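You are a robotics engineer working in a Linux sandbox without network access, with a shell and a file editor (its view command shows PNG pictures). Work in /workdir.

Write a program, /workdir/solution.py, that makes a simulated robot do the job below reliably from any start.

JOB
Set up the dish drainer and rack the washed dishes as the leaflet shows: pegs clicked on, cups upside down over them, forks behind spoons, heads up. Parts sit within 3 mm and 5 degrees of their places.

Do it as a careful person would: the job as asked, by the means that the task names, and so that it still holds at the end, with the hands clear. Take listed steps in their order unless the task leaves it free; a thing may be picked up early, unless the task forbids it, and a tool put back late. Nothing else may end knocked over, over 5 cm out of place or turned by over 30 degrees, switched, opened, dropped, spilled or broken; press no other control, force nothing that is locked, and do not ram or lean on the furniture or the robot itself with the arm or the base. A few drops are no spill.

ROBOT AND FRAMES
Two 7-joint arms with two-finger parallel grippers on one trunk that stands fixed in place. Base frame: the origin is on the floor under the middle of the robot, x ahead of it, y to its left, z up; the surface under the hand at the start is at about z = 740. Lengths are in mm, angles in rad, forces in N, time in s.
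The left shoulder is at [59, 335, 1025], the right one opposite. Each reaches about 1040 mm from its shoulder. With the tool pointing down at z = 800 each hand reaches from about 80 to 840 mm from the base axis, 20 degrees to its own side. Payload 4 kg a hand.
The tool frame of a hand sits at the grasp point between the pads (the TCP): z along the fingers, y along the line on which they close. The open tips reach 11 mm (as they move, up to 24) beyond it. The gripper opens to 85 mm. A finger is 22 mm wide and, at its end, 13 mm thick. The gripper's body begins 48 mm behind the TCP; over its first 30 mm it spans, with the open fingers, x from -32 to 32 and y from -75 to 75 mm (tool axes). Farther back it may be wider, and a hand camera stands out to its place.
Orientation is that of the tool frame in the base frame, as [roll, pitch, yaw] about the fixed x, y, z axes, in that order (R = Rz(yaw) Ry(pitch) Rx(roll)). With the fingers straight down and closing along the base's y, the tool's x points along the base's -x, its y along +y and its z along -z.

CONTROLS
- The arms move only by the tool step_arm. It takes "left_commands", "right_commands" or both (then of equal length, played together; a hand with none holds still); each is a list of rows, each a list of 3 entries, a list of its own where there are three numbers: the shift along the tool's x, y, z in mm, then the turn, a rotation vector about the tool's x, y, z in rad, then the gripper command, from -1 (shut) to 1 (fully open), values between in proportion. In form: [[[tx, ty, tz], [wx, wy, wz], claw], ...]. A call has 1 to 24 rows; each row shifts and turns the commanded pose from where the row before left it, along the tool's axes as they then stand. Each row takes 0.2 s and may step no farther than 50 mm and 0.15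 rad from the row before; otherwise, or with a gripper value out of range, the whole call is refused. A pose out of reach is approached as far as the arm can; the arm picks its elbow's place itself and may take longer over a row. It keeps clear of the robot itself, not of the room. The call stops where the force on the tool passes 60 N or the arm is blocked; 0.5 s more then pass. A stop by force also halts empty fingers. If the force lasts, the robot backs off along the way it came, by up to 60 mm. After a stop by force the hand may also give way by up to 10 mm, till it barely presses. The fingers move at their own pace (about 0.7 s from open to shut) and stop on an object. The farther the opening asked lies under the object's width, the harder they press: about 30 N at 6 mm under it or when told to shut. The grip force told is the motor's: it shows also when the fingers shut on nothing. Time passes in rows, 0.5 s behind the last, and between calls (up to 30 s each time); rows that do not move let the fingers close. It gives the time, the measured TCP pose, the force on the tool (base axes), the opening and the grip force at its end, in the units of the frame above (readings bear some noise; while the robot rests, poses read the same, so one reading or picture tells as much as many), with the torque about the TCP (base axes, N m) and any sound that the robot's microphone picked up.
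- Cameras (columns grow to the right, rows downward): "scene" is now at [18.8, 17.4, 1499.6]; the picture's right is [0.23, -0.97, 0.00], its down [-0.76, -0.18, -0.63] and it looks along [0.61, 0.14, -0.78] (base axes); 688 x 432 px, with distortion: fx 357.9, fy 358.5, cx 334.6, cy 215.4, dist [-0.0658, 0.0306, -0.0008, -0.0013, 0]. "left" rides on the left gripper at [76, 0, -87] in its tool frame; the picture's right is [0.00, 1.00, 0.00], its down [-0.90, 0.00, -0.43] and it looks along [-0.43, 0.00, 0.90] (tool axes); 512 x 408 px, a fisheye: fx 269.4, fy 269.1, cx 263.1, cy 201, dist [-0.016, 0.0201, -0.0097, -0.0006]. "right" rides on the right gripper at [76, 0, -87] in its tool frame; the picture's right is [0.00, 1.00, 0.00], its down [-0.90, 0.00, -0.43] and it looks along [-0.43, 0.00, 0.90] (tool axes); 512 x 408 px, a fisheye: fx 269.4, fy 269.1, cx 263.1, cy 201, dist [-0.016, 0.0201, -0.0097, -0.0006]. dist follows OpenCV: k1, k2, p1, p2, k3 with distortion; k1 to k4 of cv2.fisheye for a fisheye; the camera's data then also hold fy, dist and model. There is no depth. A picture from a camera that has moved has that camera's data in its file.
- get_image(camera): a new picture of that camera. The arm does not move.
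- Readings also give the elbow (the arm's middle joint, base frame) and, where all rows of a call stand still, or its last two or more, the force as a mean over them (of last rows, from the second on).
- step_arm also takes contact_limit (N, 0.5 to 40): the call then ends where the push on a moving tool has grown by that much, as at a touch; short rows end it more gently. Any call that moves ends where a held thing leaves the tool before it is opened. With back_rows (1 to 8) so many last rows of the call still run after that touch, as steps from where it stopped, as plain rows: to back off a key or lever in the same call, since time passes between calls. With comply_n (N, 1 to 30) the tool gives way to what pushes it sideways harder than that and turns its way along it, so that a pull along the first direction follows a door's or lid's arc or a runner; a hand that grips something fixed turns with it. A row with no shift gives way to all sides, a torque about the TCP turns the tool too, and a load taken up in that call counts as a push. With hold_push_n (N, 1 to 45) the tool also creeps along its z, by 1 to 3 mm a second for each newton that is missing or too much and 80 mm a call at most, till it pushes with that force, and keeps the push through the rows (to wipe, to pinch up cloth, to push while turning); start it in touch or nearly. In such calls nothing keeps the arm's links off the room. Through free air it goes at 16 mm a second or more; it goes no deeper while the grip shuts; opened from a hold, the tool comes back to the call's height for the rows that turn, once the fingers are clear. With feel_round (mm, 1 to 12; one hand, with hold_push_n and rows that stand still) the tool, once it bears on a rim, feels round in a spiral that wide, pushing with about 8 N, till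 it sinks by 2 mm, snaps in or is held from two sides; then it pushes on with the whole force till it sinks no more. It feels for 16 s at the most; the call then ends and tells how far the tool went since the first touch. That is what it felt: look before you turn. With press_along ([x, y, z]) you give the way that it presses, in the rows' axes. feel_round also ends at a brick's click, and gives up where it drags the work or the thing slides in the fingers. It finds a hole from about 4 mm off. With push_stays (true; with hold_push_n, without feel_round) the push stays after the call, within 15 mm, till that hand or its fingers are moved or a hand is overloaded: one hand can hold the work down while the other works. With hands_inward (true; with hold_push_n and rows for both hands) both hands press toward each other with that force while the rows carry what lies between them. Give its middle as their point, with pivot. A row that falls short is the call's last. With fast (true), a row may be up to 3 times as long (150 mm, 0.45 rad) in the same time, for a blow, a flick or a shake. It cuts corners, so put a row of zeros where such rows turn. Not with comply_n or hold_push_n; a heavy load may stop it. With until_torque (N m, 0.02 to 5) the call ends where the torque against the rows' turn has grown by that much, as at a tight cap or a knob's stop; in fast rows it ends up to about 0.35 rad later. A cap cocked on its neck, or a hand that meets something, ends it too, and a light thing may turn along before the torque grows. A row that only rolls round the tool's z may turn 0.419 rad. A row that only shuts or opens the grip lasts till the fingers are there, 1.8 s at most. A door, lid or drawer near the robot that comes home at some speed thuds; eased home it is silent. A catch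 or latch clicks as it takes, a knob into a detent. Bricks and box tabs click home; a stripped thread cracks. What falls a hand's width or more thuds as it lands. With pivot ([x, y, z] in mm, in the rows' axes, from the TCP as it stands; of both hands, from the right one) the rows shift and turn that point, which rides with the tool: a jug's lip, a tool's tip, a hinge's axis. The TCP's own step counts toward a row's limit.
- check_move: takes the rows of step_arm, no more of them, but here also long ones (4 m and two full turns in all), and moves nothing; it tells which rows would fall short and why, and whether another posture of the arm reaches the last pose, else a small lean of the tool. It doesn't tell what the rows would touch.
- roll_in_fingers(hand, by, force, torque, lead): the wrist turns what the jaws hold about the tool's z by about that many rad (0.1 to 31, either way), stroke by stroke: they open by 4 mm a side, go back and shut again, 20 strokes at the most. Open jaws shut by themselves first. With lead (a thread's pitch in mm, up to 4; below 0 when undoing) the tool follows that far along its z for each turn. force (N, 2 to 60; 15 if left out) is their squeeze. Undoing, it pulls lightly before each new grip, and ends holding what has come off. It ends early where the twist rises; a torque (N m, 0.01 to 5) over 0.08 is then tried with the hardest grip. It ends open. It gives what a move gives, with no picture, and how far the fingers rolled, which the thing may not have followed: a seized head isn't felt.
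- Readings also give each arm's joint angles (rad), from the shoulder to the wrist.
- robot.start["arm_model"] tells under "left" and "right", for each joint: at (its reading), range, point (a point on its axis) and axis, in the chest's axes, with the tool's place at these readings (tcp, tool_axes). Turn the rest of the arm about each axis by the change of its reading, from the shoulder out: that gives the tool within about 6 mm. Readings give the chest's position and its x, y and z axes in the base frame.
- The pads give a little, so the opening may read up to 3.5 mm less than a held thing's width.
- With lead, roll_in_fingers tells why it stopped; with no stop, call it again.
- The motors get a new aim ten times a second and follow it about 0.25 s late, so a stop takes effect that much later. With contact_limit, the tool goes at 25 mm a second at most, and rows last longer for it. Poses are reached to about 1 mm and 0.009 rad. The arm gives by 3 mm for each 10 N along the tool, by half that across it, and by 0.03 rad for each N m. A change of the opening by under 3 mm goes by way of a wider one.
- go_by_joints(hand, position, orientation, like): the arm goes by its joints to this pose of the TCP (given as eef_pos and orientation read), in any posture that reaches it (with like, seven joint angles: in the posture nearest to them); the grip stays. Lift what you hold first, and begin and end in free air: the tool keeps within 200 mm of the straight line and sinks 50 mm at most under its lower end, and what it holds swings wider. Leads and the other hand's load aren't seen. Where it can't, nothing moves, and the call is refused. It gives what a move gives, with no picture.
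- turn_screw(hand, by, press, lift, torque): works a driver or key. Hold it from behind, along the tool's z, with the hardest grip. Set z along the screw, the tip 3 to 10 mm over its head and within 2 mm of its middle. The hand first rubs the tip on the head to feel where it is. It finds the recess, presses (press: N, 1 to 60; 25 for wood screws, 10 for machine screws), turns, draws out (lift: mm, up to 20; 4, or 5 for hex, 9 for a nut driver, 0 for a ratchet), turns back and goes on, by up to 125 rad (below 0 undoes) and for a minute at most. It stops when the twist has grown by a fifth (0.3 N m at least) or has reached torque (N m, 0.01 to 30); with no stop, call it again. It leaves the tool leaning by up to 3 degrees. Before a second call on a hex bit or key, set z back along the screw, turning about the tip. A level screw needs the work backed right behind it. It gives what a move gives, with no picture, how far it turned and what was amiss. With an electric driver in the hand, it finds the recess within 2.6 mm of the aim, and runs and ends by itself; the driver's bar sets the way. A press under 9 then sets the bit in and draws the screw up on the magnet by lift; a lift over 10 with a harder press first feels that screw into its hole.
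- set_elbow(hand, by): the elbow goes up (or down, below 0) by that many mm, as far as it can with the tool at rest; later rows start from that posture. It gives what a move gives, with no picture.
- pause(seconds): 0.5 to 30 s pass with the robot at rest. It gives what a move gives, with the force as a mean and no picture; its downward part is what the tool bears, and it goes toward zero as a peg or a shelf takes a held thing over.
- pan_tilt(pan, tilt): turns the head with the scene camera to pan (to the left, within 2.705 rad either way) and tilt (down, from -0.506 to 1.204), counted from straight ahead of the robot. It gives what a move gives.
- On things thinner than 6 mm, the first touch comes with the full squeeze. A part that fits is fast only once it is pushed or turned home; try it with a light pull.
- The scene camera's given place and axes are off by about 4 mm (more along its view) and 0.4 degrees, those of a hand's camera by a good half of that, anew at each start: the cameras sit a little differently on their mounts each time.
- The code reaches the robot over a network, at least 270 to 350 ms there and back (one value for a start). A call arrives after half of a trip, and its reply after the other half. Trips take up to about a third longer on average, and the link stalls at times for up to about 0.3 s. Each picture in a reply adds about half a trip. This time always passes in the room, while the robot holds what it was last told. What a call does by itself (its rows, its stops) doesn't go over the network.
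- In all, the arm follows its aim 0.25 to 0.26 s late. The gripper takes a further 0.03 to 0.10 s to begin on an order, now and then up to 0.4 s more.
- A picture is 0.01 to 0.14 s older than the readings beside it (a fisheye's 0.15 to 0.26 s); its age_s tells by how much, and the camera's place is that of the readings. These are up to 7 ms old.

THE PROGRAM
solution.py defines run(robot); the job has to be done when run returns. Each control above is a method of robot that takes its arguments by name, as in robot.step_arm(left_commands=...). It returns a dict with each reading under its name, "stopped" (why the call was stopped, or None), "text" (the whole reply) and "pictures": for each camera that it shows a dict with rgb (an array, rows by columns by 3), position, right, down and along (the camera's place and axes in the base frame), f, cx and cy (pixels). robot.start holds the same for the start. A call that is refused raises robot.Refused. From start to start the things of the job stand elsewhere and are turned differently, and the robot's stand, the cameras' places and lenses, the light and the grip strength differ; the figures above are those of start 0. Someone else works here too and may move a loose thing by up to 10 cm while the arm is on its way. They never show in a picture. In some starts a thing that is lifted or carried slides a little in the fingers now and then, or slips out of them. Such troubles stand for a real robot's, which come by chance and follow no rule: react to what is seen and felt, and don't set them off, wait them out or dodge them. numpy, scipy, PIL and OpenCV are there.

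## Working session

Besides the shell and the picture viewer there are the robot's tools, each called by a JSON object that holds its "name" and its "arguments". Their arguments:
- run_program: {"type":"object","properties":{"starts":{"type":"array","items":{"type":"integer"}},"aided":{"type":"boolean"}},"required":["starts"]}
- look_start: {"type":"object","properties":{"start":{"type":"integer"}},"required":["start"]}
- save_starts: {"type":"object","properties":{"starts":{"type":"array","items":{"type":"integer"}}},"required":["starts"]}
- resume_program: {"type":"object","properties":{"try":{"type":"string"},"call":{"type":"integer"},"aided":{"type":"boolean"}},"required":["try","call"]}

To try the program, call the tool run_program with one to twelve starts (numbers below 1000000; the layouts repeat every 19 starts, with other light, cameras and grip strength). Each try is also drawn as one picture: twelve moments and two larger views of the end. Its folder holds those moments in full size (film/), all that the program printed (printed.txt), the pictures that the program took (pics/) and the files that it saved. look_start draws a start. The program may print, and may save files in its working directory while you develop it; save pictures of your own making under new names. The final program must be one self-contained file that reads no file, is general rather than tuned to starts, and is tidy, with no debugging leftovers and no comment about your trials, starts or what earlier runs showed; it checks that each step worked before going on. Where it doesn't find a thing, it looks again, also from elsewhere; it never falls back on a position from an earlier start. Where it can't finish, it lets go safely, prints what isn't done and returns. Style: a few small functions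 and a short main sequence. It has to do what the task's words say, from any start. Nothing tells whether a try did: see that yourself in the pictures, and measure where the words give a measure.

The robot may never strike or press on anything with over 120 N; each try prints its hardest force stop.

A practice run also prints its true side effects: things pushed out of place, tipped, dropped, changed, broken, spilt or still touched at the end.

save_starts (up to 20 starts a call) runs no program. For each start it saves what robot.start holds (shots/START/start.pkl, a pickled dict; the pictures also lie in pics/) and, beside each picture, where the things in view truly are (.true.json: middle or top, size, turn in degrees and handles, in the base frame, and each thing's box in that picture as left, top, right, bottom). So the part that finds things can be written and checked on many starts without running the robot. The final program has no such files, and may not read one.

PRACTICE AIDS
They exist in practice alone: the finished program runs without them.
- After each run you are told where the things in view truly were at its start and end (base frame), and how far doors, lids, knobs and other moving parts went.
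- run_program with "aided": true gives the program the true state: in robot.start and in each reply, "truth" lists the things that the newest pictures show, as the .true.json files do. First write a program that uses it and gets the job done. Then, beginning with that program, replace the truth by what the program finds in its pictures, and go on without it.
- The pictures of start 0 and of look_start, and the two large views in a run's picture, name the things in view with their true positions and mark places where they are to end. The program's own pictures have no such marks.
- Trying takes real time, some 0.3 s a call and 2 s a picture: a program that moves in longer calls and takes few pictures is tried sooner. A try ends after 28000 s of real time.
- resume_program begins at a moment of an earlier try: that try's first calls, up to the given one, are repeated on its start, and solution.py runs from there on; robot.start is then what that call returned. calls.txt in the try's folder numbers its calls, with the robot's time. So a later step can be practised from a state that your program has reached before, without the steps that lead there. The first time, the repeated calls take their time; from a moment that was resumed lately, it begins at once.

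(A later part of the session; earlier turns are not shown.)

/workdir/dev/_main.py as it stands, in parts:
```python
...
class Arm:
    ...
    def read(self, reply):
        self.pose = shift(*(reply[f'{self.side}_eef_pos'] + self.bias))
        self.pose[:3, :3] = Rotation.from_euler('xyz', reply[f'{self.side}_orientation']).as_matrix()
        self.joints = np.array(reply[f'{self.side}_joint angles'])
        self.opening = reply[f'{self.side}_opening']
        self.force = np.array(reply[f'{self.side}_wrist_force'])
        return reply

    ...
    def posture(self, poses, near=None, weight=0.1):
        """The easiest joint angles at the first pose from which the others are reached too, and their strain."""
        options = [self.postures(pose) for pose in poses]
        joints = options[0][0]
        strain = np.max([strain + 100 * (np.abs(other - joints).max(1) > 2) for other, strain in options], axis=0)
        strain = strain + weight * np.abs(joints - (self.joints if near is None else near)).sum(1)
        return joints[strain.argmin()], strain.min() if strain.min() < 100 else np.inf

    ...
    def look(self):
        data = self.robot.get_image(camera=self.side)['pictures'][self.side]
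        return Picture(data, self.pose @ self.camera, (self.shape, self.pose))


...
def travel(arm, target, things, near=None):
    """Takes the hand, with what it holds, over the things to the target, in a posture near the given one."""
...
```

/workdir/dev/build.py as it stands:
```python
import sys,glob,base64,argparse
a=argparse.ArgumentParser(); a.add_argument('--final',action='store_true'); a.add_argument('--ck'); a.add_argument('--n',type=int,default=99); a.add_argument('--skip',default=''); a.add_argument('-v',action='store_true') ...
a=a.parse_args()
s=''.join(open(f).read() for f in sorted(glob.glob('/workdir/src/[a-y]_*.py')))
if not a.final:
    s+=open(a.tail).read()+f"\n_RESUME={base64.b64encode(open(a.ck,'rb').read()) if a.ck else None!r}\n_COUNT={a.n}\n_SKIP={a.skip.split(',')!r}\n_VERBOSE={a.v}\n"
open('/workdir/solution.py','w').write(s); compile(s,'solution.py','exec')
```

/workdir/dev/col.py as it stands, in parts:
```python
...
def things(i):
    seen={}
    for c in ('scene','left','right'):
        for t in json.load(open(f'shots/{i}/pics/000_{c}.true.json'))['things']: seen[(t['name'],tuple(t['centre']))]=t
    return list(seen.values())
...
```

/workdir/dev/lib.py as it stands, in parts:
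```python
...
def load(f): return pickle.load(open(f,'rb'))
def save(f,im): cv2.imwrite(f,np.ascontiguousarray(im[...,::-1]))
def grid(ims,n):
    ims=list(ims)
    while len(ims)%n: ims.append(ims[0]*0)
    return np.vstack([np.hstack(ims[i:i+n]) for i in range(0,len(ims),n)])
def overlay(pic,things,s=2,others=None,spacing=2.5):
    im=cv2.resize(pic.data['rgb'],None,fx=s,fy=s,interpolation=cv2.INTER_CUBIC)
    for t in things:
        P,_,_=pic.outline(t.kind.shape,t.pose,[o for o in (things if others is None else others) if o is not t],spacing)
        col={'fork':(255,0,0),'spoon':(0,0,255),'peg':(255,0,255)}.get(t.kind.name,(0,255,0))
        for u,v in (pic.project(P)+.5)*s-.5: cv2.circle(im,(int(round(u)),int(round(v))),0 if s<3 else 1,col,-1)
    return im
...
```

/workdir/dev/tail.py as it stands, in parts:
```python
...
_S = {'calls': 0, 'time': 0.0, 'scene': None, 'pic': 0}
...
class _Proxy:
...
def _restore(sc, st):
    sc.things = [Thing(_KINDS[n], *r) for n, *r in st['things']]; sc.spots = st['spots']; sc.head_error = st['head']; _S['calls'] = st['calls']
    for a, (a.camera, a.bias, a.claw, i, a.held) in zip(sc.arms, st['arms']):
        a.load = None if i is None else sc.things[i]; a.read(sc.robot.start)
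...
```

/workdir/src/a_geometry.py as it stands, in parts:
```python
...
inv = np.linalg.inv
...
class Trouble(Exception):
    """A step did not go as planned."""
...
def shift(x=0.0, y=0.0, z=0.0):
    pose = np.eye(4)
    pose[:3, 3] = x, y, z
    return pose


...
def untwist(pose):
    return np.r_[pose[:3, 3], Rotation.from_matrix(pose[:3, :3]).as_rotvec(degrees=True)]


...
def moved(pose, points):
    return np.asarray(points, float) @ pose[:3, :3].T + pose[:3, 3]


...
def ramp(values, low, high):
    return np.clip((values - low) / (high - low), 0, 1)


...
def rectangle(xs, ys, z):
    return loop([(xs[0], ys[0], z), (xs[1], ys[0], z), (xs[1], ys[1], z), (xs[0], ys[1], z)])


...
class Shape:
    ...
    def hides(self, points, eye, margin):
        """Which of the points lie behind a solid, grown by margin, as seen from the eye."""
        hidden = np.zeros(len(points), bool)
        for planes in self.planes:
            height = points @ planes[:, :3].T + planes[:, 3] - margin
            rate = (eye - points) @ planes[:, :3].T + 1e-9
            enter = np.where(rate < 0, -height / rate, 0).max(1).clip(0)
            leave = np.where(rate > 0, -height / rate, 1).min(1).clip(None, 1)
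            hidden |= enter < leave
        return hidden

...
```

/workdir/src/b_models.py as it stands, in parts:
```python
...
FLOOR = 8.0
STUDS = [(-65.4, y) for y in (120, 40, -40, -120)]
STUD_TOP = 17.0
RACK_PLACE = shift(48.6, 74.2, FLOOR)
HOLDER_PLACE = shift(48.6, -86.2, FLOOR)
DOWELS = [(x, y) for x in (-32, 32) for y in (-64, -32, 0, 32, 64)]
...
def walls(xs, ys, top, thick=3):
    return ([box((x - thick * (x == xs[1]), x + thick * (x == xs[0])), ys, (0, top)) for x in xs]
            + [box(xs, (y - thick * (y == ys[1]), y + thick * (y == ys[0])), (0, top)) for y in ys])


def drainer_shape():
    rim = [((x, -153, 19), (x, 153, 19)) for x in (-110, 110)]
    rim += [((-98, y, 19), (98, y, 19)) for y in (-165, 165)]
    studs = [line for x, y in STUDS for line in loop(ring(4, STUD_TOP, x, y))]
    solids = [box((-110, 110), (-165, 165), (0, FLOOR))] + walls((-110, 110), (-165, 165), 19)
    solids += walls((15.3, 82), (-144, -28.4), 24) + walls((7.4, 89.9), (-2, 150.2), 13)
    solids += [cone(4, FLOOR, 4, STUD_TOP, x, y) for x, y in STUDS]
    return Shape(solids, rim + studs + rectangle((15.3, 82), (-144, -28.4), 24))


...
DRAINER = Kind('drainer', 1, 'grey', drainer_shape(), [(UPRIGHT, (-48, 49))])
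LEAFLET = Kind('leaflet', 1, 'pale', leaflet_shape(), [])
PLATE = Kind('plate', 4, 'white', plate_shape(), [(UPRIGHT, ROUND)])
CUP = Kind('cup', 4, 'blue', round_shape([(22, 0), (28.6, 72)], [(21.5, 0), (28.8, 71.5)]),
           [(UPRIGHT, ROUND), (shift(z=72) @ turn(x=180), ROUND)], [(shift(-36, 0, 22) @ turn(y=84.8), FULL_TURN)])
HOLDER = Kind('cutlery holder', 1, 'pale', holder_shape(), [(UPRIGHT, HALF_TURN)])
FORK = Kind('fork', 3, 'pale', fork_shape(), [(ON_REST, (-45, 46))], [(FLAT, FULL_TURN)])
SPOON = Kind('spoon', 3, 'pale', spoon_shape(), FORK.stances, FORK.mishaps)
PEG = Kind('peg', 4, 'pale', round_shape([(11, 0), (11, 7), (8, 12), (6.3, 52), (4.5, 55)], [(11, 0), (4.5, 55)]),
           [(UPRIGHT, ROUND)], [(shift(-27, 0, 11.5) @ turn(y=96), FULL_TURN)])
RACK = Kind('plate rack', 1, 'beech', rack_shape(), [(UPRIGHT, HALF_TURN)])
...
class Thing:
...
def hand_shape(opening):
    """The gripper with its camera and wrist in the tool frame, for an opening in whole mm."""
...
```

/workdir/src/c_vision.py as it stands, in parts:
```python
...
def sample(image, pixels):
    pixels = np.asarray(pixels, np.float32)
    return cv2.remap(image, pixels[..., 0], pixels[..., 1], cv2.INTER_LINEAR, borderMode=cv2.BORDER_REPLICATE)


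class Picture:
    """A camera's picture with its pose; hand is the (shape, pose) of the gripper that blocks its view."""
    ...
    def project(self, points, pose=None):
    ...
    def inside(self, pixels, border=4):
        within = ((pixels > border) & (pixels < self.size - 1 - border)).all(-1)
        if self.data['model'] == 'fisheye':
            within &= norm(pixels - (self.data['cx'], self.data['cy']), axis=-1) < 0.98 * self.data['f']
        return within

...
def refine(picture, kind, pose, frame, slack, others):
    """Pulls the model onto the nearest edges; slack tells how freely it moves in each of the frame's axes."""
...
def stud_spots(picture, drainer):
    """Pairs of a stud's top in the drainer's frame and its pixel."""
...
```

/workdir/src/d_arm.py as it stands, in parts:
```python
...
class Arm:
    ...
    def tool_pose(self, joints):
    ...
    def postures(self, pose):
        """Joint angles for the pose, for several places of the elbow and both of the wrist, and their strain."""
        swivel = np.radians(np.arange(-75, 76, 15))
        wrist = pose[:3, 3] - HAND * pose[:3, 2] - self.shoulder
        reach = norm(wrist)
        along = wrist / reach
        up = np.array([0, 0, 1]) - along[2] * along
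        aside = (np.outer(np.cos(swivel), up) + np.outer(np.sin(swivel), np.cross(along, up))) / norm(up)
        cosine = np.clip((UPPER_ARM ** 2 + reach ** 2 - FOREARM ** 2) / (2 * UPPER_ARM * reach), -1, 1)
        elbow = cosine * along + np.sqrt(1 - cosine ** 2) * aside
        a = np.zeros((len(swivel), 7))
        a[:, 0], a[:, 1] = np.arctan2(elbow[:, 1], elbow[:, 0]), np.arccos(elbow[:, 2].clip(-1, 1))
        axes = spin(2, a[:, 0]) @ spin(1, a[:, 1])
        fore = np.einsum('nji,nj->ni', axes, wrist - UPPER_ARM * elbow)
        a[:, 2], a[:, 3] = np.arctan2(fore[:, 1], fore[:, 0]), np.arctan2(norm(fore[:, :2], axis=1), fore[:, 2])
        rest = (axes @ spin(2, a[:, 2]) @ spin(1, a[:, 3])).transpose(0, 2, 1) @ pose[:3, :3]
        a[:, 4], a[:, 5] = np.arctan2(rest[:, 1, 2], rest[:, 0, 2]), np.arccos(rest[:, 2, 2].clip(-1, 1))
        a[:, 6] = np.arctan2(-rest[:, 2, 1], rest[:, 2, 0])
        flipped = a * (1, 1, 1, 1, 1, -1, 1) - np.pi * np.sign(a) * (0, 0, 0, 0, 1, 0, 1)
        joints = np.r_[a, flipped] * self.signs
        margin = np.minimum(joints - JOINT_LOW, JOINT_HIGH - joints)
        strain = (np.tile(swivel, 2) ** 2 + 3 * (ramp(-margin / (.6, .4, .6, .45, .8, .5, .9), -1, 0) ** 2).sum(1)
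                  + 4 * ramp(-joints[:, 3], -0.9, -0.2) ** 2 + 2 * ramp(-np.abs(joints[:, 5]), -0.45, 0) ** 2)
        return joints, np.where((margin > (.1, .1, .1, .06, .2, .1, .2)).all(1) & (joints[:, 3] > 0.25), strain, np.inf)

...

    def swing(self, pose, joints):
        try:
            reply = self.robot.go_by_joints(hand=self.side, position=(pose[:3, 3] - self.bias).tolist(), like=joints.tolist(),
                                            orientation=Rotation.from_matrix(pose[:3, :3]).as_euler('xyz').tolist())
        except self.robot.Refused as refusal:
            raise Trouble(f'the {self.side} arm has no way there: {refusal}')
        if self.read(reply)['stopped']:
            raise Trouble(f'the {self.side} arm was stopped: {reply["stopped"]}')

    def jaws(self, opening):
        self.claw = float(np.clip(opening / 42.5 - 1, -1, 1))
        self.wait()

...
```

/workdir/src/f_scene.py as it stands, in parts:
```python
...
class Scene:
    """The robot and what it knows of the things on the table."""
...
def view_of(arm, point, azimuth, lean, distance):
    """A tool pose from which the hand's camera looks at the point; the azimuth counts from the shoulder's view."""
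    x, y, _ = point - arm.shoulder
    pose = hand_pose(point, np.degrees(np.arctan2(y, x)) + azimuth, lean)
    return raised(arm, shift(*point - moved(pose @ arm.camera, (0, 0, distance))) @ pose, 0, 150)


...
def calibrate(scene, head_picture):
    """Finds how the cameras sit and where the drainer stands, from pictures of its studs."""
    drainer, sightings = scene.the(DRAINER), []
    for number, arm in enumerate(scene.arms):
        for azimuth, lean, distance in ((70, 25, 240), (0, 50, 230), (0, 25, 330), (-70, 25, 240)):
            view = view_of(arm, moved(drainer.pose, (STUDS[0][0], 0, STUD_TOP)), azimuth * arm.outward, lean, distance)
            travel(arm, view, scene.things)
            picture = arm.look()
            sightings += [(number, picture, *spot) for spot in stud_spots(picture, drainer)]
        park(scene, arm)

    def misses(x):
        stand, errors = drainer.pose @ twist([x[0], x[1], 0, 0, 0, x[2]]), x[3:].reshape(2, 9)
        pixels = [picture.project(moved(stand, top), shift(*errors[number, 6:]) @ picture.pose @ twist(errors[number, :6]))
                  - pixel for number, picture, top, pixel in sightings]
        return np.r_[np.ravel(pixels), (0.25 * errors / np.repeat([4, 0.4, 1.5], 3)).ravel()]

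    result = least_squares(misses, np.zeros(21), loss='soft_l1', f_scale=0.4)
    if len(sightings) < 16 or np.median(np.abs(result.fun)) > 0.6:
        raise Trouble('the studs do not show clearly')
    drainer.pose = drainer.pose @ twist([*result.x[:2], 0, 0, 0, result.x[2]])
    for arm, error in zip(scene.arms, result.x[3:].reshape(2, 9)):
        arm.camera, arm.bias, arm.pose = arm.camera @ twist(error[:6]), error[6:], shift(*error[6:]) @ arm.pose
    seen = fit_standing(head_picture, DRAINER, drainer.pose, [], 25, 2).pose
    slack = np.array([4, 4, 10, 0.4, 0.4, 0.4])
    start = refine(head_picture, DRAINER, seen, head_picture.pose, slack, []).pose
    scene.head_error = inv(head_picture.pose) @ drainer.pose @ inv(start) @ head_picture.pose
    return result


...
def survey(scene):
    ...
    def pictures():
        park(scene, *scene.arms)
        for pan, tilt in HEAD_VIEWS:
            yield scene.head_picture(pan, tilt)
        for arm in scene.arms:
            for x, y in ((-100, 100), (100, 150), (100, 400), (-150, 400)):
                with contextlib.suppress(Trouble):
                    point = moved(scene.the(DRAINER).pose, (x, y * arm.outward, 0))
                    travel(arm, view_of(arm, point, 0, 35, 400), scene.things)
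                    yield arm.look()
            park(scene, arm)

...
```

```bash
cd /workdir && cat >> dev/lib.py <<'EOF'
KINDS={k.name:k for k in (DRAINER,LEAFLET,PLATE,CUP,HOLDER,FORK,SPOON,PEG,RACK)}
class Fake:
    Refused=KeyError
    def __init__(s,i=0): s.start=load(f'/workdir/shots/{i}/start.pkl')
def things_of(st): return [Thing(KINDS[n],*r) for n,*r in st['things']]
def shot(f):
    d=load(f); d['data']['rgb']=cv2.imdecode(d['data']['rgb'],1)
    p=Picture(d['data'],d['pose'],d['tool'] is not None and (hand_shape(int(np.clip(round(d['opening']),0,85))),d['tool']) or None)
    p.rec=d; p.things=things_of(d['state']); p.load=p.held=None
    if d['side']!='scene':
        a=d['state']['arms'][d['side']=='right']
        if a[3] is not None: p.load=p.things[a[3]]; p.held=a[4]; p.load.pose=d['tool']@a[4]
    return p
EOF
cat > /tmp/t.py <<'EOF'
import sys; sys.path.insert(0,'dev')
from lib import *
sc=Scene(Fake(2))
for pt in ((470,117,757),(425,30,757),(670,195,757),(670,30,757)):
  for arm in sc.arms:
    for az,lean,d in ((70, 25, 240), (0, 50, 230), (0, 25, 330), (-70, 25, 240)):
        v=view_of(arm,np.array(pt,float),az*arm.outward,lean,d); print(arm.side,v[:3,3],*arm.posture([v]))
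EOF
python /tmp/t.py
```

```text
left [448.81  95.75 886.79] [ 0.83  0.53  0.    1.82  0.58  0.88 -1.97] 0.725078802221052
left [400.28 151.7  852.86] [-0.17  1.27 -1.47  2.85  2.27  1.8  -2.23] inf
left [443.39 129.25 976.78] [ 0.48  0.11 -0.    2.09  0.    0.5  -0.01] 0.5922543262632137
left [472.58 146.9  886.79] [ 0.12  0.52 -0.    1.83 -0.58  0.88  1.97] 0.3174989284434999
right [441.54 128.57 885.84] [ 1.1   0.79  0.    1.3   0.5   1.07 -1.74] 0.7982085717573512
right [417.34  59.28 851.69] [ 0.52  0.68 -0.42  2.37 -0.26 -0.78  0.38] 2.166742843784979
right [449.89  94.6  975.84] [ 0.46  0.46 -0.54  1.66  0.43  0.67 -0.35] 0.6562743248328496
right [484.36  89.84 885.84] [ 0.56  0.79  0.    1.3  -0.5   1.07  1.74] 0.4971714138323865
left [399.86  13.61 886.79] [ 1.03  0.54  0.    1.79  0.57  0.89 -1.95] 0.740151284780499
left [363.99  78.41 852.86] [-0.    1.27 -1.48  2.81  2.29  1.75 -2.16] inf
left [401.51  47.5  976.78] [ 0.69  0.14 -0.    2.06  0.    0.51 -0.01] 0.6067389876452262
left [433.72  58.72 886.79] [ 0.34  0.54 -0.    1.8  -0.58  0.89  1.96] 0.3377666789782414
right [397.16  42.98 885.84] [ 1.1   0.61 -0.    1.66  0.55  0.93 -1.89] 0.833432396336586
right [369.53 -25.02 851.69] [ 1.57  1.29  1.48  2.67 -2.35  1.6   1.98] inf
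right [403.8    8.63 975.84] [ 0.13  0.3  -0.82  1.95  0.48  0.59 -0.45] 0.6531633175624141
right [437.99   2.16 885.84] [ 0.46  0.61 -0.    1.66 -0.55  0.94  1.89] 0.4909697499003827
left [655.01 169.   886.79] [ 0.48  0.83  0.    1.21  0.49  1.11 -1.7 ] 0.6410427626522551
left [593.68 210.52 852.86] [-0.09  0.69 -0.42  2.31 -0.28 -0.73  0.4 ] 1.4956101853376138
left [641.13 199.96 976.78] [ 0.22  0.46 -0.    1.59  0.    0.65 -0.  ] 0.46607405851999034
left [664.77 224.55 886.79] [-0.04  0.82  0.    1.22 -0.49  1.11  1.71] 0.30438982032613365
right [588.21 139.15 885.84] [ 0.91  1.06 -0.    0.71  0.45  1.32 -1.52] 1.1104371054713669
right [610.92 143.87 851.69] [ 0.49  0.86 -0.35  1.7  -0.57 -0.33  0.74] 0.9371324868272957
right [647.4  175.12 975.84] [ 0.71  0.91 -0.    0.76 -0.    1.04  0.  ] 0.8752254168826862
right [602.65 122.37 885.84] [ 0.51  1.06 -0.    0.71 -0.45  1.32  1.52] 0.8550665034373456
left [649.28   8.29 886.79] [ 0.69  0.96 -0.    0.93  0.46  1.24 -1.61] 0.6798456121827732
left [599.54  63.17 852.86] [ 0.17  0.72 -0.4   2.14 -0.33 -0.6   0.46] 0.7250753184572083
left [643.13  41.67 976.78] [ 0.46  0.58  0.    1.39  0.    0.74 -0.  ] 0.47153860337073966
left [671.92  59.95 886.79] [ 0.22  0.96 -0.    0.94 -0.46  1.23  1.61] 0.36607233350723933
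right [646.14  49.35 885.84] [ 0.76  1.04  0.    0.75  0.45  1.32 -1.56] 0.9922238730744276
right [602.83  -9.9  851.69] [ 0.26  0.75 -0.39  2.04 -0.36 -0.54  0.5 ] 0.8197423348644375
right [644.25  14.42 975.84] [ 0.32  0.67 -0.4   1.27  0.36  0.82 -0.24] 0.6290544016558525
right [675.84  -0.16 885.84] [ 0.31  1.05  0.    0.75 -0.45  1.32  1.56] 0.7326492601717798
```

```bash
cd /workdir && sed -i 's/in ((70, 25, 240), (0, 50, 230), (0, 25, 330), (-70, 25, 240))/in ((70, 50, 250), (35, 25, 330), (0, 0, 240), (-70, 55, 250))/' /tmp/t.py src/f_scene.py && python /tmp/t.py | awk '{print $1,$2,$3,$4,$5,$NF}' | paste - - - - && python - <<'EOF'
p='/workdir/src/f_scene.py'; s=open(p).read()
s=s.replace('''            travel(arm, view, scene.things)
            picture = arm.look()
            sightings += [(number, picture, *spot) for spot in stud_spots(picture, drainer)]
''','''            with contextlib.suppress(Trouble):
                travel(arm, view, scene.things)
                picture = arm.look()
                sightings += [(number, picture, *spot) for spot in stud_spots(picture, drainer)]
''')
open(p,'w').write(s)
EOF
python dev/build.py --n 3 -v
```

```text
left [407.44 57.72 871.05] [ 0.9542232088495427	left [441.18 111.77 976.78] [ 0.6830153404242109	left [493.97 103.1 887.3 ] 0.46228340631013864	left [481.06 212.16 863.11] [-0.7 0.5899890924393831
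right [390.05 149.9 869.88] [ 0.9395372982947318	right [440.68 110.18 975.84] [ 0.7332378913953446	right [488.14 136.47 886.75] [0.83 0.6731323021289582	right [514.48 31.97 861.91] [ 0.48018982489200357
left [351.51 -15.02 871.05] [ 0.9697911950031082	left [395.72 30.86 976.78] [ 0.6967137463004436	left [445.56 11.43 887.3 ] 0.48070202596215306	left [455.55 120.8 863.11] [-0.47 0.5588331617673874
right [346.79 66.86 869.88] [ 1.108486711510085	right [395.38 24.66 975.84] [ 0.7793874142120106	right [444.09 48.54 886.75] [ 0.6259555729869821	right [465.18 -57.15 861.91] [-0.12 0.6099873710426347
left [624.87 121.58 871.05] [ 0.7580424243606018	left [643.5 182.51 976.78] [ 0.53357145095357	left [696.74 187.76 887.3 ] 0.5328446962381346	left [656.11 289.79 863.11] [-0.36 0.3713756845335512
right [564.53 174.65 869.88] [ 1.2078214151516344	right [620.65 169.7 975.84] [ 1.0464389899478774	right [576.6 114.36 886.75] [ 1.4206242803737719	right [636.09 86.91 861.91] [ 0.8485196512666784
left [608.75 -30.63 871.05] [ 0.7924281661585897	left [641.3 24.14 976.78] [ 0.5648221113563722	left [659.14 33.96 887.3 ] 0.82083622070877	left [678.98 125.38 863.11] [-0.07 0.3461365636372755
right [603.09 84.75 869.88] [ 0.9250493108421028	right [639.97 32.01 975.84] [ 0.7092664118386294	right [635.51 9.41 886.75] [0.53 0.9516874949555715	right [687.81 -64.3 861.91] [ 0.5564027675372483
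```

{"name": "run_program", "arguments": {"starts": [2]}}

```text
start 2: the program ran to its end; ended at 130 s after 30 calls; force stops 0; side effects: none; picture: runs/008_start2/film.png
truly, at the start (base frame, mm): dish drainer middle [536.0, 111.0, 752.0], turned -95.0 degrees; plate rack middle [336.0, 222.0, 778.0], turned -97.0 degrees; small plate middle [386.0, 446.0, 752.0], turned 175.0 degrees; small plate middle [427.0, 624.0, 752.0], turned 71.0 degrees; small plate middle [589.0, 395.0, 752.0], turned -34.0 degrees; small plate middle [714.0, 592.0, 752.0], turned -120.0 degrees; juice cup middle [499.0, -127.0, 776.0], turned -90.0 degrees; juice cup middle [492.0, -225.0, 776.0], turned -86.0 degrees; juice cup middle [491.0, -326.0, 776.0], turned -96.0 degrees; juice cup middle [598.0, -302.0, 776.0], turned -86.0 degrees; cutlery holder middle [632.0, -132.0, 779.0], turned 7.0 degrees; fork middle [362.0, -125.0, 758.0], turned 82.0 degrees; fork middle [344.0, -250.0, 758.0], turned 82.0 degrees; fork middle [338.0, -291.0, 758.0], turned 82.0 degrees; spoon middle [356.0, -167.0, 758.0], turned 82.0 degrees; spoon middle [350.0, -208.0, 758.0], turned 82.0 degrees
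truly, at the end (base frame, mm): dish drainer middle [536.0, 111.0, 752.0], turned -95.0 degrees; plate rack middle [336.0, 222.0, 778.0], turned -97.0 degrees; small plate middle [386.0, 446.0, 752.0], turned 175.0 degrees; small plate middle [427.0, 624.0, 752.0], turned 71.0 degrees; small plate middle [589.0, 395.0, 752.0], turned -34.0 degrees; small plate middle [714.0, 592.0, 752.0], turned -120.0 degrees; juice cup middle [499.0, -127.0, 776.0], turned -90.0 degrees; juice cup middle [492.0, -225.0, 776.0], turned -86.0 degrees; juice cup middle [491.0, -326.0, 776.0], turned -96.0 degrees; juice cup middle [598.0, -302.0, 776.0], turned -86.0 degrees; cutlery holder middle [632.0, -132.0, 779.0], turned 7.0 degrees; fork middle [362.0, -125.0, 758.0], turned 82.0 degrees; fork middle [344.0, -250.0, 758.0], turned 82.0 degrees; fork middle [338.0, -291.0, 758.0], turned 82.0 degrees; spoon middle [356.0, -167.0, 758.0], turned 82.0 degrees; spoon middle [350.0, -208.0, 758.0], turned 82.0 degrees
[26 111s] calib 78 0.16 [-0.9  3.9  0.3] [ 2.1 -1.1  0.4 -0.3  0.2 -0.2 -0.   0.   0. ] [ 0.3 -0.3 -1.4 -0.2  0.3 -0.   0.  -0.   0.1] [-2.5  1.4  3.1  0.  -0.1 -0.3] tray [536. 111.] -4.89
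[28 114s]   review
[28 114s] survey 22 15s
[28 114s] checkpoint real 111s
[28 114s] PLAN plate rack@[335. 221. 778.] right grasp 1 cost 0.3  None 1s
   if n < _COUNT and step.kind.name not in _SKIP: fill(sc, step, place); n += 1
                                                   ~~~~^^^^^^^^^^^^^^^^^
  File "solution.py", line 1325, in g
    r = f(*a, **k)
  File "solution.py", line 1257, in fill
    take(scene, arm, thing, grasp)
    ~~~~^^^^^^^^^^^^^^^^^^^^^^^^^^
  File "solution.py", line 1182, in take
    travel(arm, raised(arm, ready, max(OVERHEAD - height_of([(arm.shape, ready)]), 0)), scene.things, hold.joints)
    ~~~~~~^^^^^^^^^^^^^^^^^^^^^^^^^^^^^^^^^^^^^^^^^^^^^^^^^^^^^^^^^^^^^^^^^^^^^^^^^^^^^^^^^^^^^^^^^^^^^^^^^^^^^^^^
  File "solution.py", line 835, in travel
    arm.swing(fall, fall_joints)
    ~~~~~~~~~^^^^^^^^^^^^^^^^^^^
  File "solution.py", line 748, in swing
    raise Trouble(f'the {self.side} arm has no way there: {refusal}')
<run_path>.Trouble: the right arm has no way there: it found no way there; nothing moved
```

```bash
cd /workdir && python - <<'EOF'
p='/workdir/src/d_arm.py'; s=open(p).read()
old=s[s.index("    def swing("):s.index("    def jaws(")]
new='''    def swing(self, pose, joints, splits=2):
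        """Goes to the pose by the joints, in shorter parts where the robot finds no way."""
        angles = Rotation.from_matrix(pose[:3, :3]).as_euler('xyz')
        try:
            reply = self.robot.go_by_joints(hand=self.side, position=(pose[:3, 3] - self.bias).tolist(),
                                            orientation=angles.tolist(), like=joints.tolist())
        except self.robot.Refused:
            if not splits:
                raise Trouble(f'the {self.side} arm finds no way')
            halfway = (self.joints + joints) / 2
            self.swing(self.tool_pose(halfway), halfway, splits - 1)
            return self.swing(pose, joints, splits - 1)
        if self.read(reply)['stopped']:
            raise Trouble(f'the {self.side} arm was stopped: {reply["stopped"]}')

'''
s=s.replace(old,new)
s=s.replace("+ 4 * ramp(-joints[:, 3], -0.9, -0.2) ** 2 + 2 * ramp(-np.abs(joints[:, 5]), -0.45, 0) ** 2)",
"+ 4 * ramp(-joints[:, 3], -0.9, -0.2) ** 2 + 2 * ramp(-np.abs(joints[:, 5]), -0.45, 0) ** 2\n                  + 2 * ramp(-self.outward * np.arctan2(wrist[1], wrist[0]), 0.5, 1.5))")
open(p,'w').write(s)
EOF
cat > /tmp/t.py <<'EOF'
import sys; sys.path.insert(0,'dev')
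from lib import *
st=load('runs/008_start2/ck0028.pkl'); th=things_of(st); T=th[0].pose
ims=[]
for f in sorted(glob.glob('runs/008_start2/p0*.pkl')):
    p=shot(f)
    if p.rec['side']=='scene': continue
    cam,bias=st['arms'][p.rec['side']=='right'][:2]
    p.pose=shift(*bias)@p.rec['tool']@cam
    r=refine(p,DRAINER,T,T,np.array([5,5,0,0,0,2.]),[])
    print(f,untwist(inv(T)@r.pose),r.match,r.in_view)
    ims.append(overlay(p,th[:1],2,spacing=4)[:620])
save('out/a.png',grid([ims[i] for i in (0,1,3,6)],2))
EOF
python /tmp/t.py; python dev/build.py --n 3 -v --ck runs/008_start2/ck0028.pkl; cat runs/008_start2/calls.txt | tail -5
```

```text
runs/008_start2/p0006.pkl [ 0.59 -0.22  0.    0.   -0.   -0.11] 0.8806482025505413 0.9134275618374559
runs/008_start2/p0008.pkl [ 0.68  0.05  0.   -0.   -0.   -0.08] 0.8781306131961515 0.9699570815450643
runs/008_start2/p0010.pkl [ 0.61  0.12  0.   -0.   -0.    0.04] 0.9089914450080167 0.7701149425287356
runs/008_start2/p0013.pkl [ 0.73 -1.25  0.   -0.   -0.   -0.12] 0.842539620614148 0.7848932676518884
runs/008_start2/p0017.pkl [ 0.  0.  0. -0.  0.  0.] 0.0 0.0
runs/008_start2/p0019.pkl [ 0.  0.  0. -0.  0.  0.] 0.0 0.0
runs/008_start2/p0021.pkl [ 0.  0.  0. -0.  0.  0.] 0.0 0.0
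runs/008_start2/p0024.pkl [ 0.  0.  0. -0.  0.  0.] 0.0 0.0
25 103.4 s step_arm
26 111.0 s go_by_joints
27 114.3 s pan_tilt
28 114.7 s get_image
29 129.0 s step_arm
```

View /workdir/out/a.png

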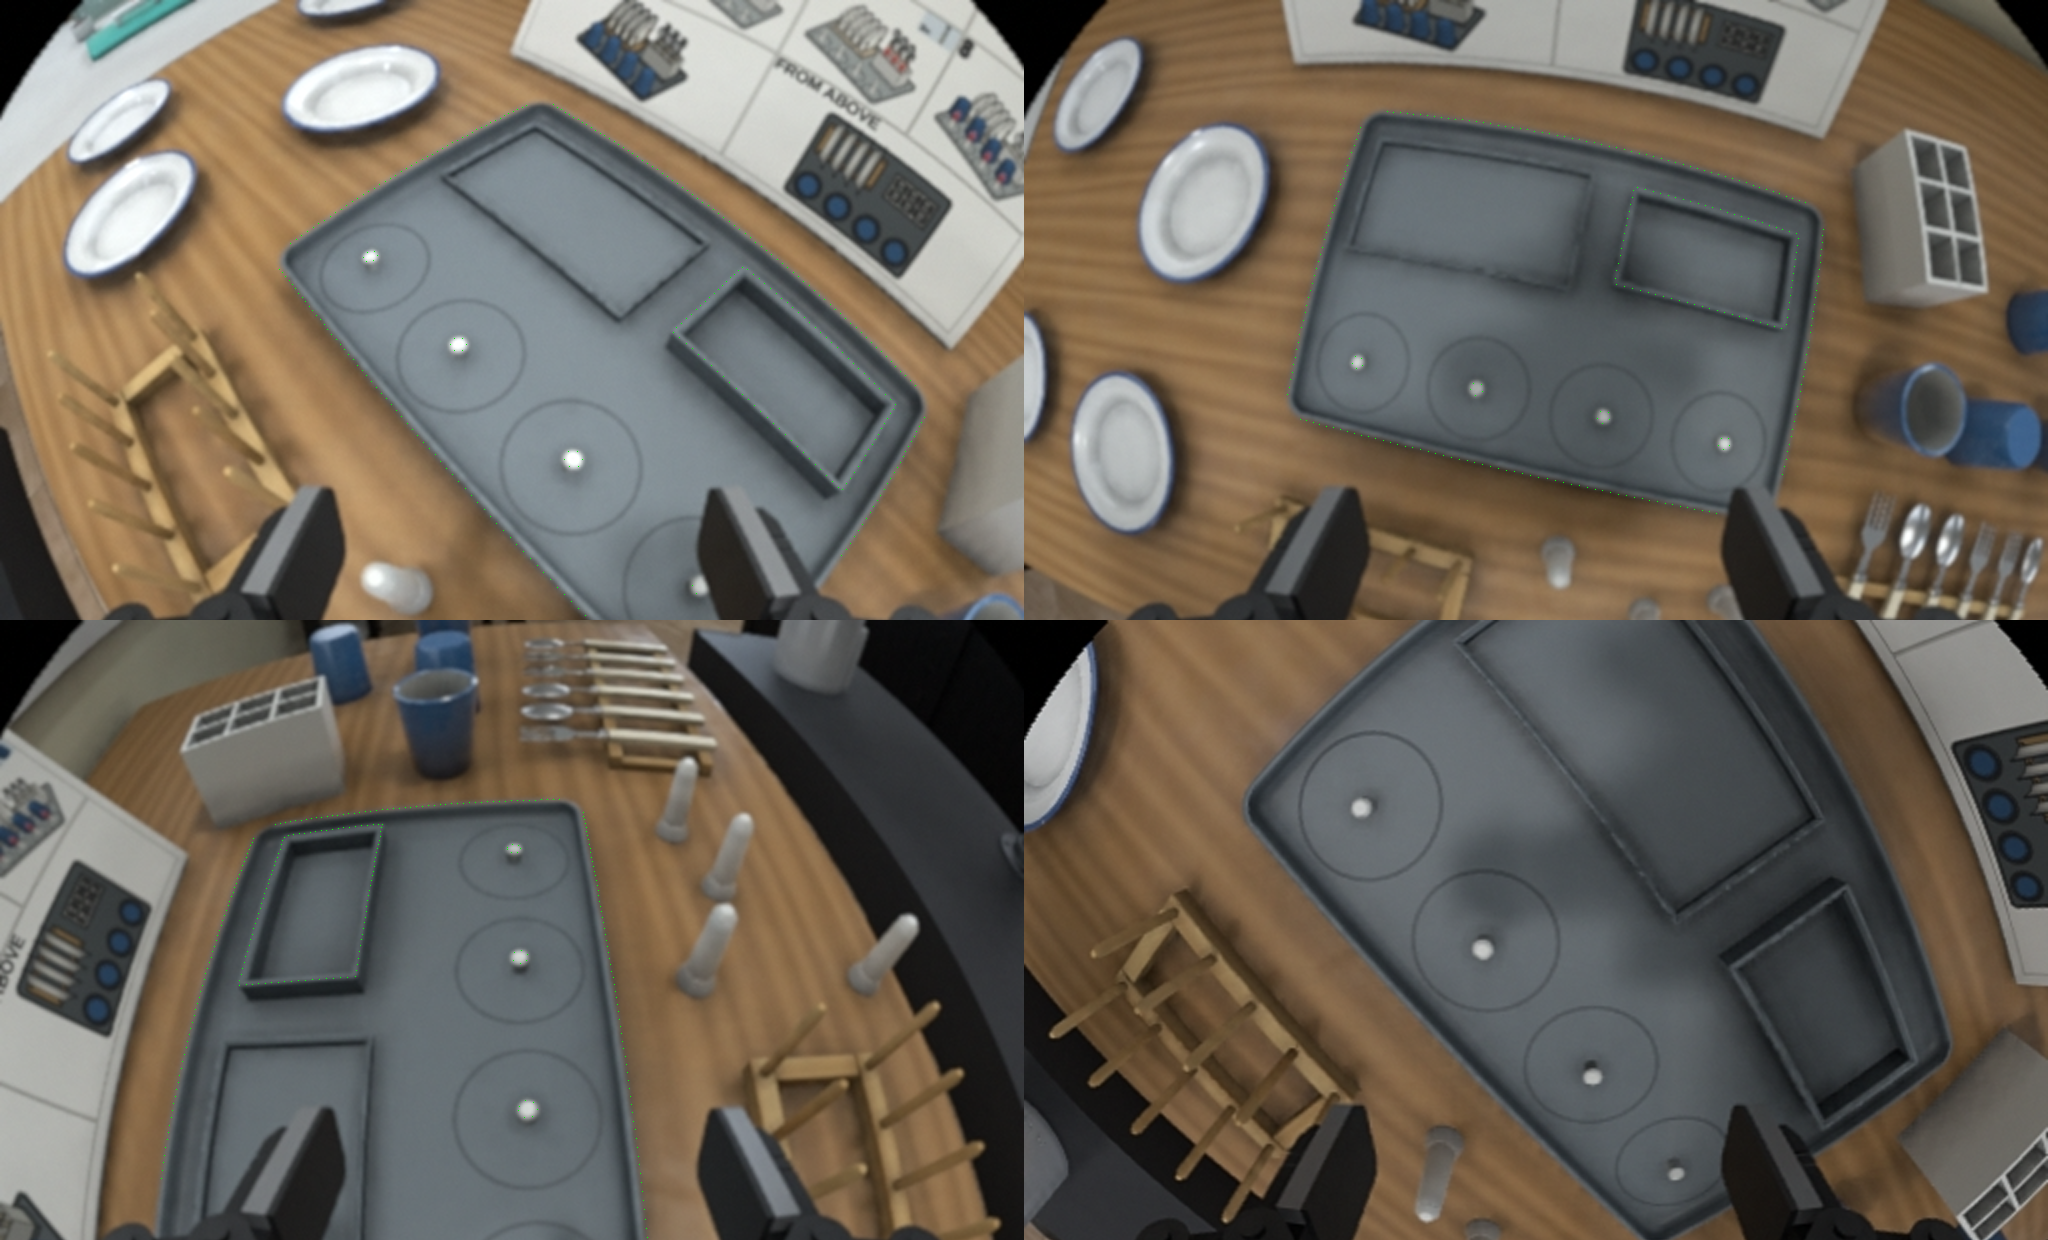

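```bash
cd /workdir && sed -i 's/leave = np.where(rate > 0, -height \/ rate, 1).min(1).clip(None, 1)/leave = np.where(rate > 0, -height \/ rate, 1).min(1).clip(None, 0.85)/' src/a_geometry.py && cat > /tmp/t.py <<'EOF'
import sys; sys.path.insert(0,'dev')
from lib import *
st=load('runs/008_start2/ck0028.pkl'); th=things_of(st); T=th[0].pose
ps=[]
for f in sorted(glob.glob('runs/008_start2/p0*.pkl')):
    p=shot(f)
    if p.rec['side']=='scene': continue
    cam,bias=st['arms'][p.rec['side']=='right'][:2]
    p.pose=shift(*bias)@p.rec['tool']@cam
    r=refine(p,DRAINER,T,T,np.array([5,5,0,0,0,2.]),[])
    print(f,untwist(inv(T)@r.pose),round(r.match,2),round(r.in_view,2)); ps.append(p)
# edge strength over (offset,z) for lines, summed over views
def sweep(axis,c,lo,hi,z0):
    offs=np.arange(-6,6.01,.1); zs=np.arange(-6,6.01,.1); acc=np.zeros((len(zs),len(offs)))
    for p in ps:
        g=cv2.GaussianBlur(p.data['rgb'].astype(np.float32).mean(2),(0,0),.5)
        t=np.linspace(lo,hi,30); O,Z=np.meshgrid(offs+c,zs+z0); prof=0;n=0
        for s in t:
            P=np.stack([O,O*0+s,Z] if axis==0 else [O*0+s,O,Z],-1); W=moved(T,P); uv=p.project(W)
            if p.inside(uv).all() and not p.hand[0].hides(moved(inv(p.hand[1]),W[60:61,60]),moved(inv(p.hand[1]),p.eye),8)[0]: prof=prof+sample(g,uv);n+=1
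        if n>8:
            d=np.abs(np.gradient(np.log(cv2.GaussianBlur(prof,(0,0),1)),axis=1)); acc+=np.sqrt(d/d.max())**3
    im=cv2.applyColorMap((255*acc/acc.max()).astype(np.uint8)[::-1],cv2.COLORMAP_INFERNO)[...,::-1]
    im=cv2.resize(im,None,fx=3,fy=3)
    for k in range(0,13,2): cv2.line(im,(k*30+1,0),(k*30+1,363),(0,255,0) if k==6 else (90,90,90),1); cv2.line(im,(0,k*30+1),(363,k*30+1),(0,255,0) if k==6 else (90,90,90),1)
    i,j=np.unravel_index(acc.argmax(),acc.shape); cv2.putText(im,f"{'xy'[axis]}={c} z={z0}: {c+offs[j]:.1f},{z0+zs[i]:.1f}",(5,20),0,.6,(255,255,255),2)
    return im
L=[(0,-110,-140,140,19),(0,110,-140,140,19),(1,165,-90,90,19),(1,-165,-90,90,19),
   (0,15.3,-135,-35,24),(0,82,-135,-35,24),(1,-28.4,25,75,24),(1,-144,25,75,24),
   (0,7.4,10,140,13),(0,89.9,10,140,13),(1,150.2,15,80,13),(1,-2,15,80,13)]
save('out/a.png',grid([sweep(*l) for l in L],4))
EOF
python /tmp/t.py
```

```text
runs/008_start2/p0006.pkl [ 0.59 -0.22  0.    0.   -0.   -0.11] 0.88 0.91
runs/008_start2/p0008.pkl [ 0.68  0.05  0.   -0.   -0.   -0.08] 0.88 0.97
runs/008_start2/p0010.pkl [ 0.61  0.12  0.   -0.   -0.    0.04] 0.91 0.77
runs/008_start2/p0013.pkl [ 0.73 -1.25  0.   -0.   -0.   -0.12] 0.84 0.78
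runs/008_start2/p0017.pkl [ 0.82  0.34  0.   -0.   -0.   -0.13] 0.94 0.95
runs/008_start2/p0019.pkl [ 0.71 -0.16  0.   -0.   -0.   -0.02] 0.94 0.96
runs/008_start2/p0021.pkl [ 0.9  -0.91  0.   -0.   -0.   -0.17] 0.9 0.84
runs/008_start2/p0024.pkl [ 0.49  1.13  0.    0.   -0.   -0.06] 0.95 0.51
```

View /workdir/out/a.png

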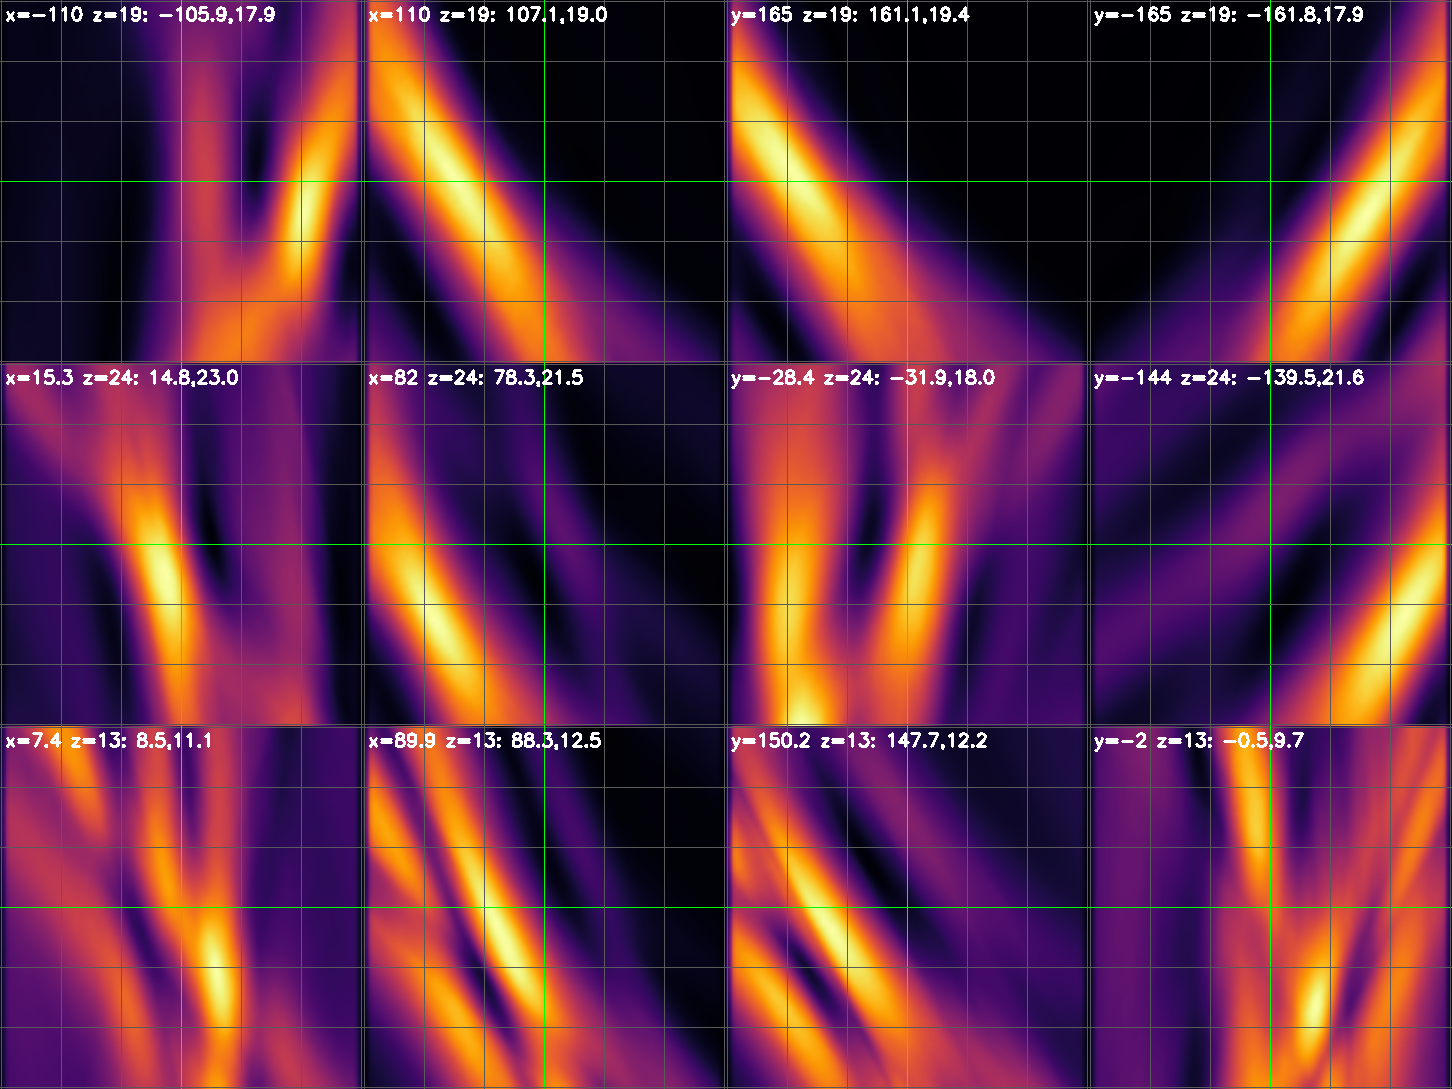

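```bash
cd /workdir && python - <<'EOF'
p='/workdir/src/b_models.py'; s=open(p).read()
s=s.replace("(-65.4, y)","(-66.0, y)").replace("shift(48.6, 74.2, FLOOR)","shift(48, 74, FLOOR)").replace("shift(48.6, -86.2, FLOOR)","shift(48, -86, FLOOR)")
s=s.replace(", 19)",", 18)").replace("walls((15.3, 82), (-144, -28.4), 24) + walls((7.4, 89.9), (-2, 150.2), 13)","walls((14.6, 81.4), (-143.6, -28.4), 23) + walls((7, 89), (-1, 149), 12)").replace("rectangle((15.3, 82), (-144, -28.4), 24)","rectangle((14.6, 81.4), (-143.6, -28.4), 23)")
open(p,'w').write(s)
import sys; sys.path.insert(0,'dev')
from lib import *
st=load('runs/008_start2/ck0028.pkl'); t=st['things'][0]; st['things'][0]=(t[0],t[1]@shift(0.6),*t[2:]); pickle.dump(st,open('out/ck.pkl','wb'))
EOF
python dev/build.py --n 3 -v --ck out/ck.pkl
```

```text
(no output)
```

{"name": "resume_program", "arguments": {"try": "008_start2", "call": 28}}

```text
start 2: the program crashed; ended at 113 s after 0 calls; force stops 0; side effects: none; picture: runs/009_start2/film.png
truly, at the start (base frame, mm): dish drainer middle [536.0, 111.0, 752.0], turned -95.0 degrees; plate rack middle [336.0, 222.0, 778.0], turned -97.0 degrees; small plate middle [386.0, 446.0, 752.0], turned 175.0 degrees; small plate middle [427.0, 624.0, 752.0], turned 71.0 degrees; small plate middle [589.0, 395.0, 752.0], turned -34.0 degrees; small plate middle [714.0, 592.0, 752.0], turned -120.0 degrees; juice cup middle [499.0, -127.0, 776.0], turned -90.0 degrees; juice cup middle [492.0, -225.0, 776.0], turned -86.0 degrees; juice cup middle [491.0, -326.0, 776.0], turned -96.0 degrees; juice cup middle [598.0, -302.0, 776.0], turned -86.0 degrees; cutlery holder middle [632.0, -132.0, 779.0], turned 7.0 degrees; fork middle [362.0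, -125.0, 758.0], turned 82.0 degrees; fork middle [344.0, -250.0, 758.0], turned 82.0 degrees; fork middle [338.0, -291.0, 758.0], turned 82.0 degrees; spoon middle [356.0, -167.0, 758.0], turned 82.0 degrees; spoon middle [350.0, -208.0, 758.0], turned 82.0 degrees
truly, at the end (base frame, mm): dish drainer middle [536.0, 111.0, 752.0], turned -95.0 degrees; plate rack middle [336.0, 222.0, 778.0], turned -97.0 degrees; small plate middle [386.0, 446.0, 752.0], turned 175.0 degrees; small plate middle [427.0, 624.0, 752.0], turned 71.0 degrees; small plate middle [589.0, 395.0, 752.0], turned -34.0 degrees; small plate middle [714.0, 592.0, 752.0], turned -120.0 degrees; juice cup middle [499.0, -127.0, 776.0], turned -90.0 degrees; juice cup middle [492.0, -225.0, 776.0], turned -86.0 degrees; juice cup middle [491.0, -326.0, 776.0], turned -96.0 degrees; juice cup middle [598.0, -302.0, 776.0], turned -86.0 degrees; cutlery holder middle [632.0, -132.0, 779.0], turned 7.0 degrees; fork middle [362.0, -125.0, 758.0], turned 82.0 degrees; fork middle [344.0, -250.0, 758.0], turned 82.0 degrees; fork middle [338.0, -291.0, 758.0], turned 82.0 degrees; spoon middle [356.0, -167.0, 758.0], turned 82.0 degrees; spoon middle [350.0, -208.0, 758.0], turned 82.0 degrees
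Traceback (most recent call last):
  File "solution.py", line 1348, in run
    sc = _S['scene'] = Scene(_Proxy(robot))
                       ~~~~~^^^^^^^^^^^^^^^
  File "solution.py", line 1010, in __init__
    self.arms = [Arm(robot, side) for side in ('left', 'right')]
                 ~~~^^^^^^^^^^^^^
  File "solution.py", line 658, in __init__
    self.camera = inv(self.pose) @ Picture(robot.start['pictures'][side]).pose
                                           ~~~~~~~~~~~~~~~~~~~~~~~^^^^^^
KeyError: 'left'
```

```bash
cd /workdir && python - <<'EOF'
p='dev/tail.py'; s=open(p).read()
s=s.replace('''    sc = _S['scene'] = Scene(_Proxy(robot))
''','''    proxy = _Proxy(robot)
    if _RESUME:
        proxy.start = dict(robot.pause(seconds=0.5))
        dummy = dict(position=np.array([0, 0, 1500.]), right=[0, -1, 0], down=[-1, 0, 0], along=[0, 0, -1], rgb=np.zeros((50, 50, 3), np.uint8), f=100, fy=100, cx=25, cy=25, dist=[0] * 5, model='p')
        proxy.start['pictures'] = dict(left=dummy, right=dummy)
    sc = _S['scene'] = Scene(proxy)
''').replace("_S['calls'] = st['calls']","_S['calls'] = st['calls'] + 1")
open(p,'w').write(s)
EOF
wc -l src/*; python dev/build.py --n 3 -v --ck out/ck.pkl
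```

```text
  167 src/a_geometry.py
  144 src/b_models.py
  314 src/c_vision.py
  142 src/d_arm.py
  231 src/e_plan.py
  130 src/f_scene.py
  162 src/g_job.py
 1290 total
```

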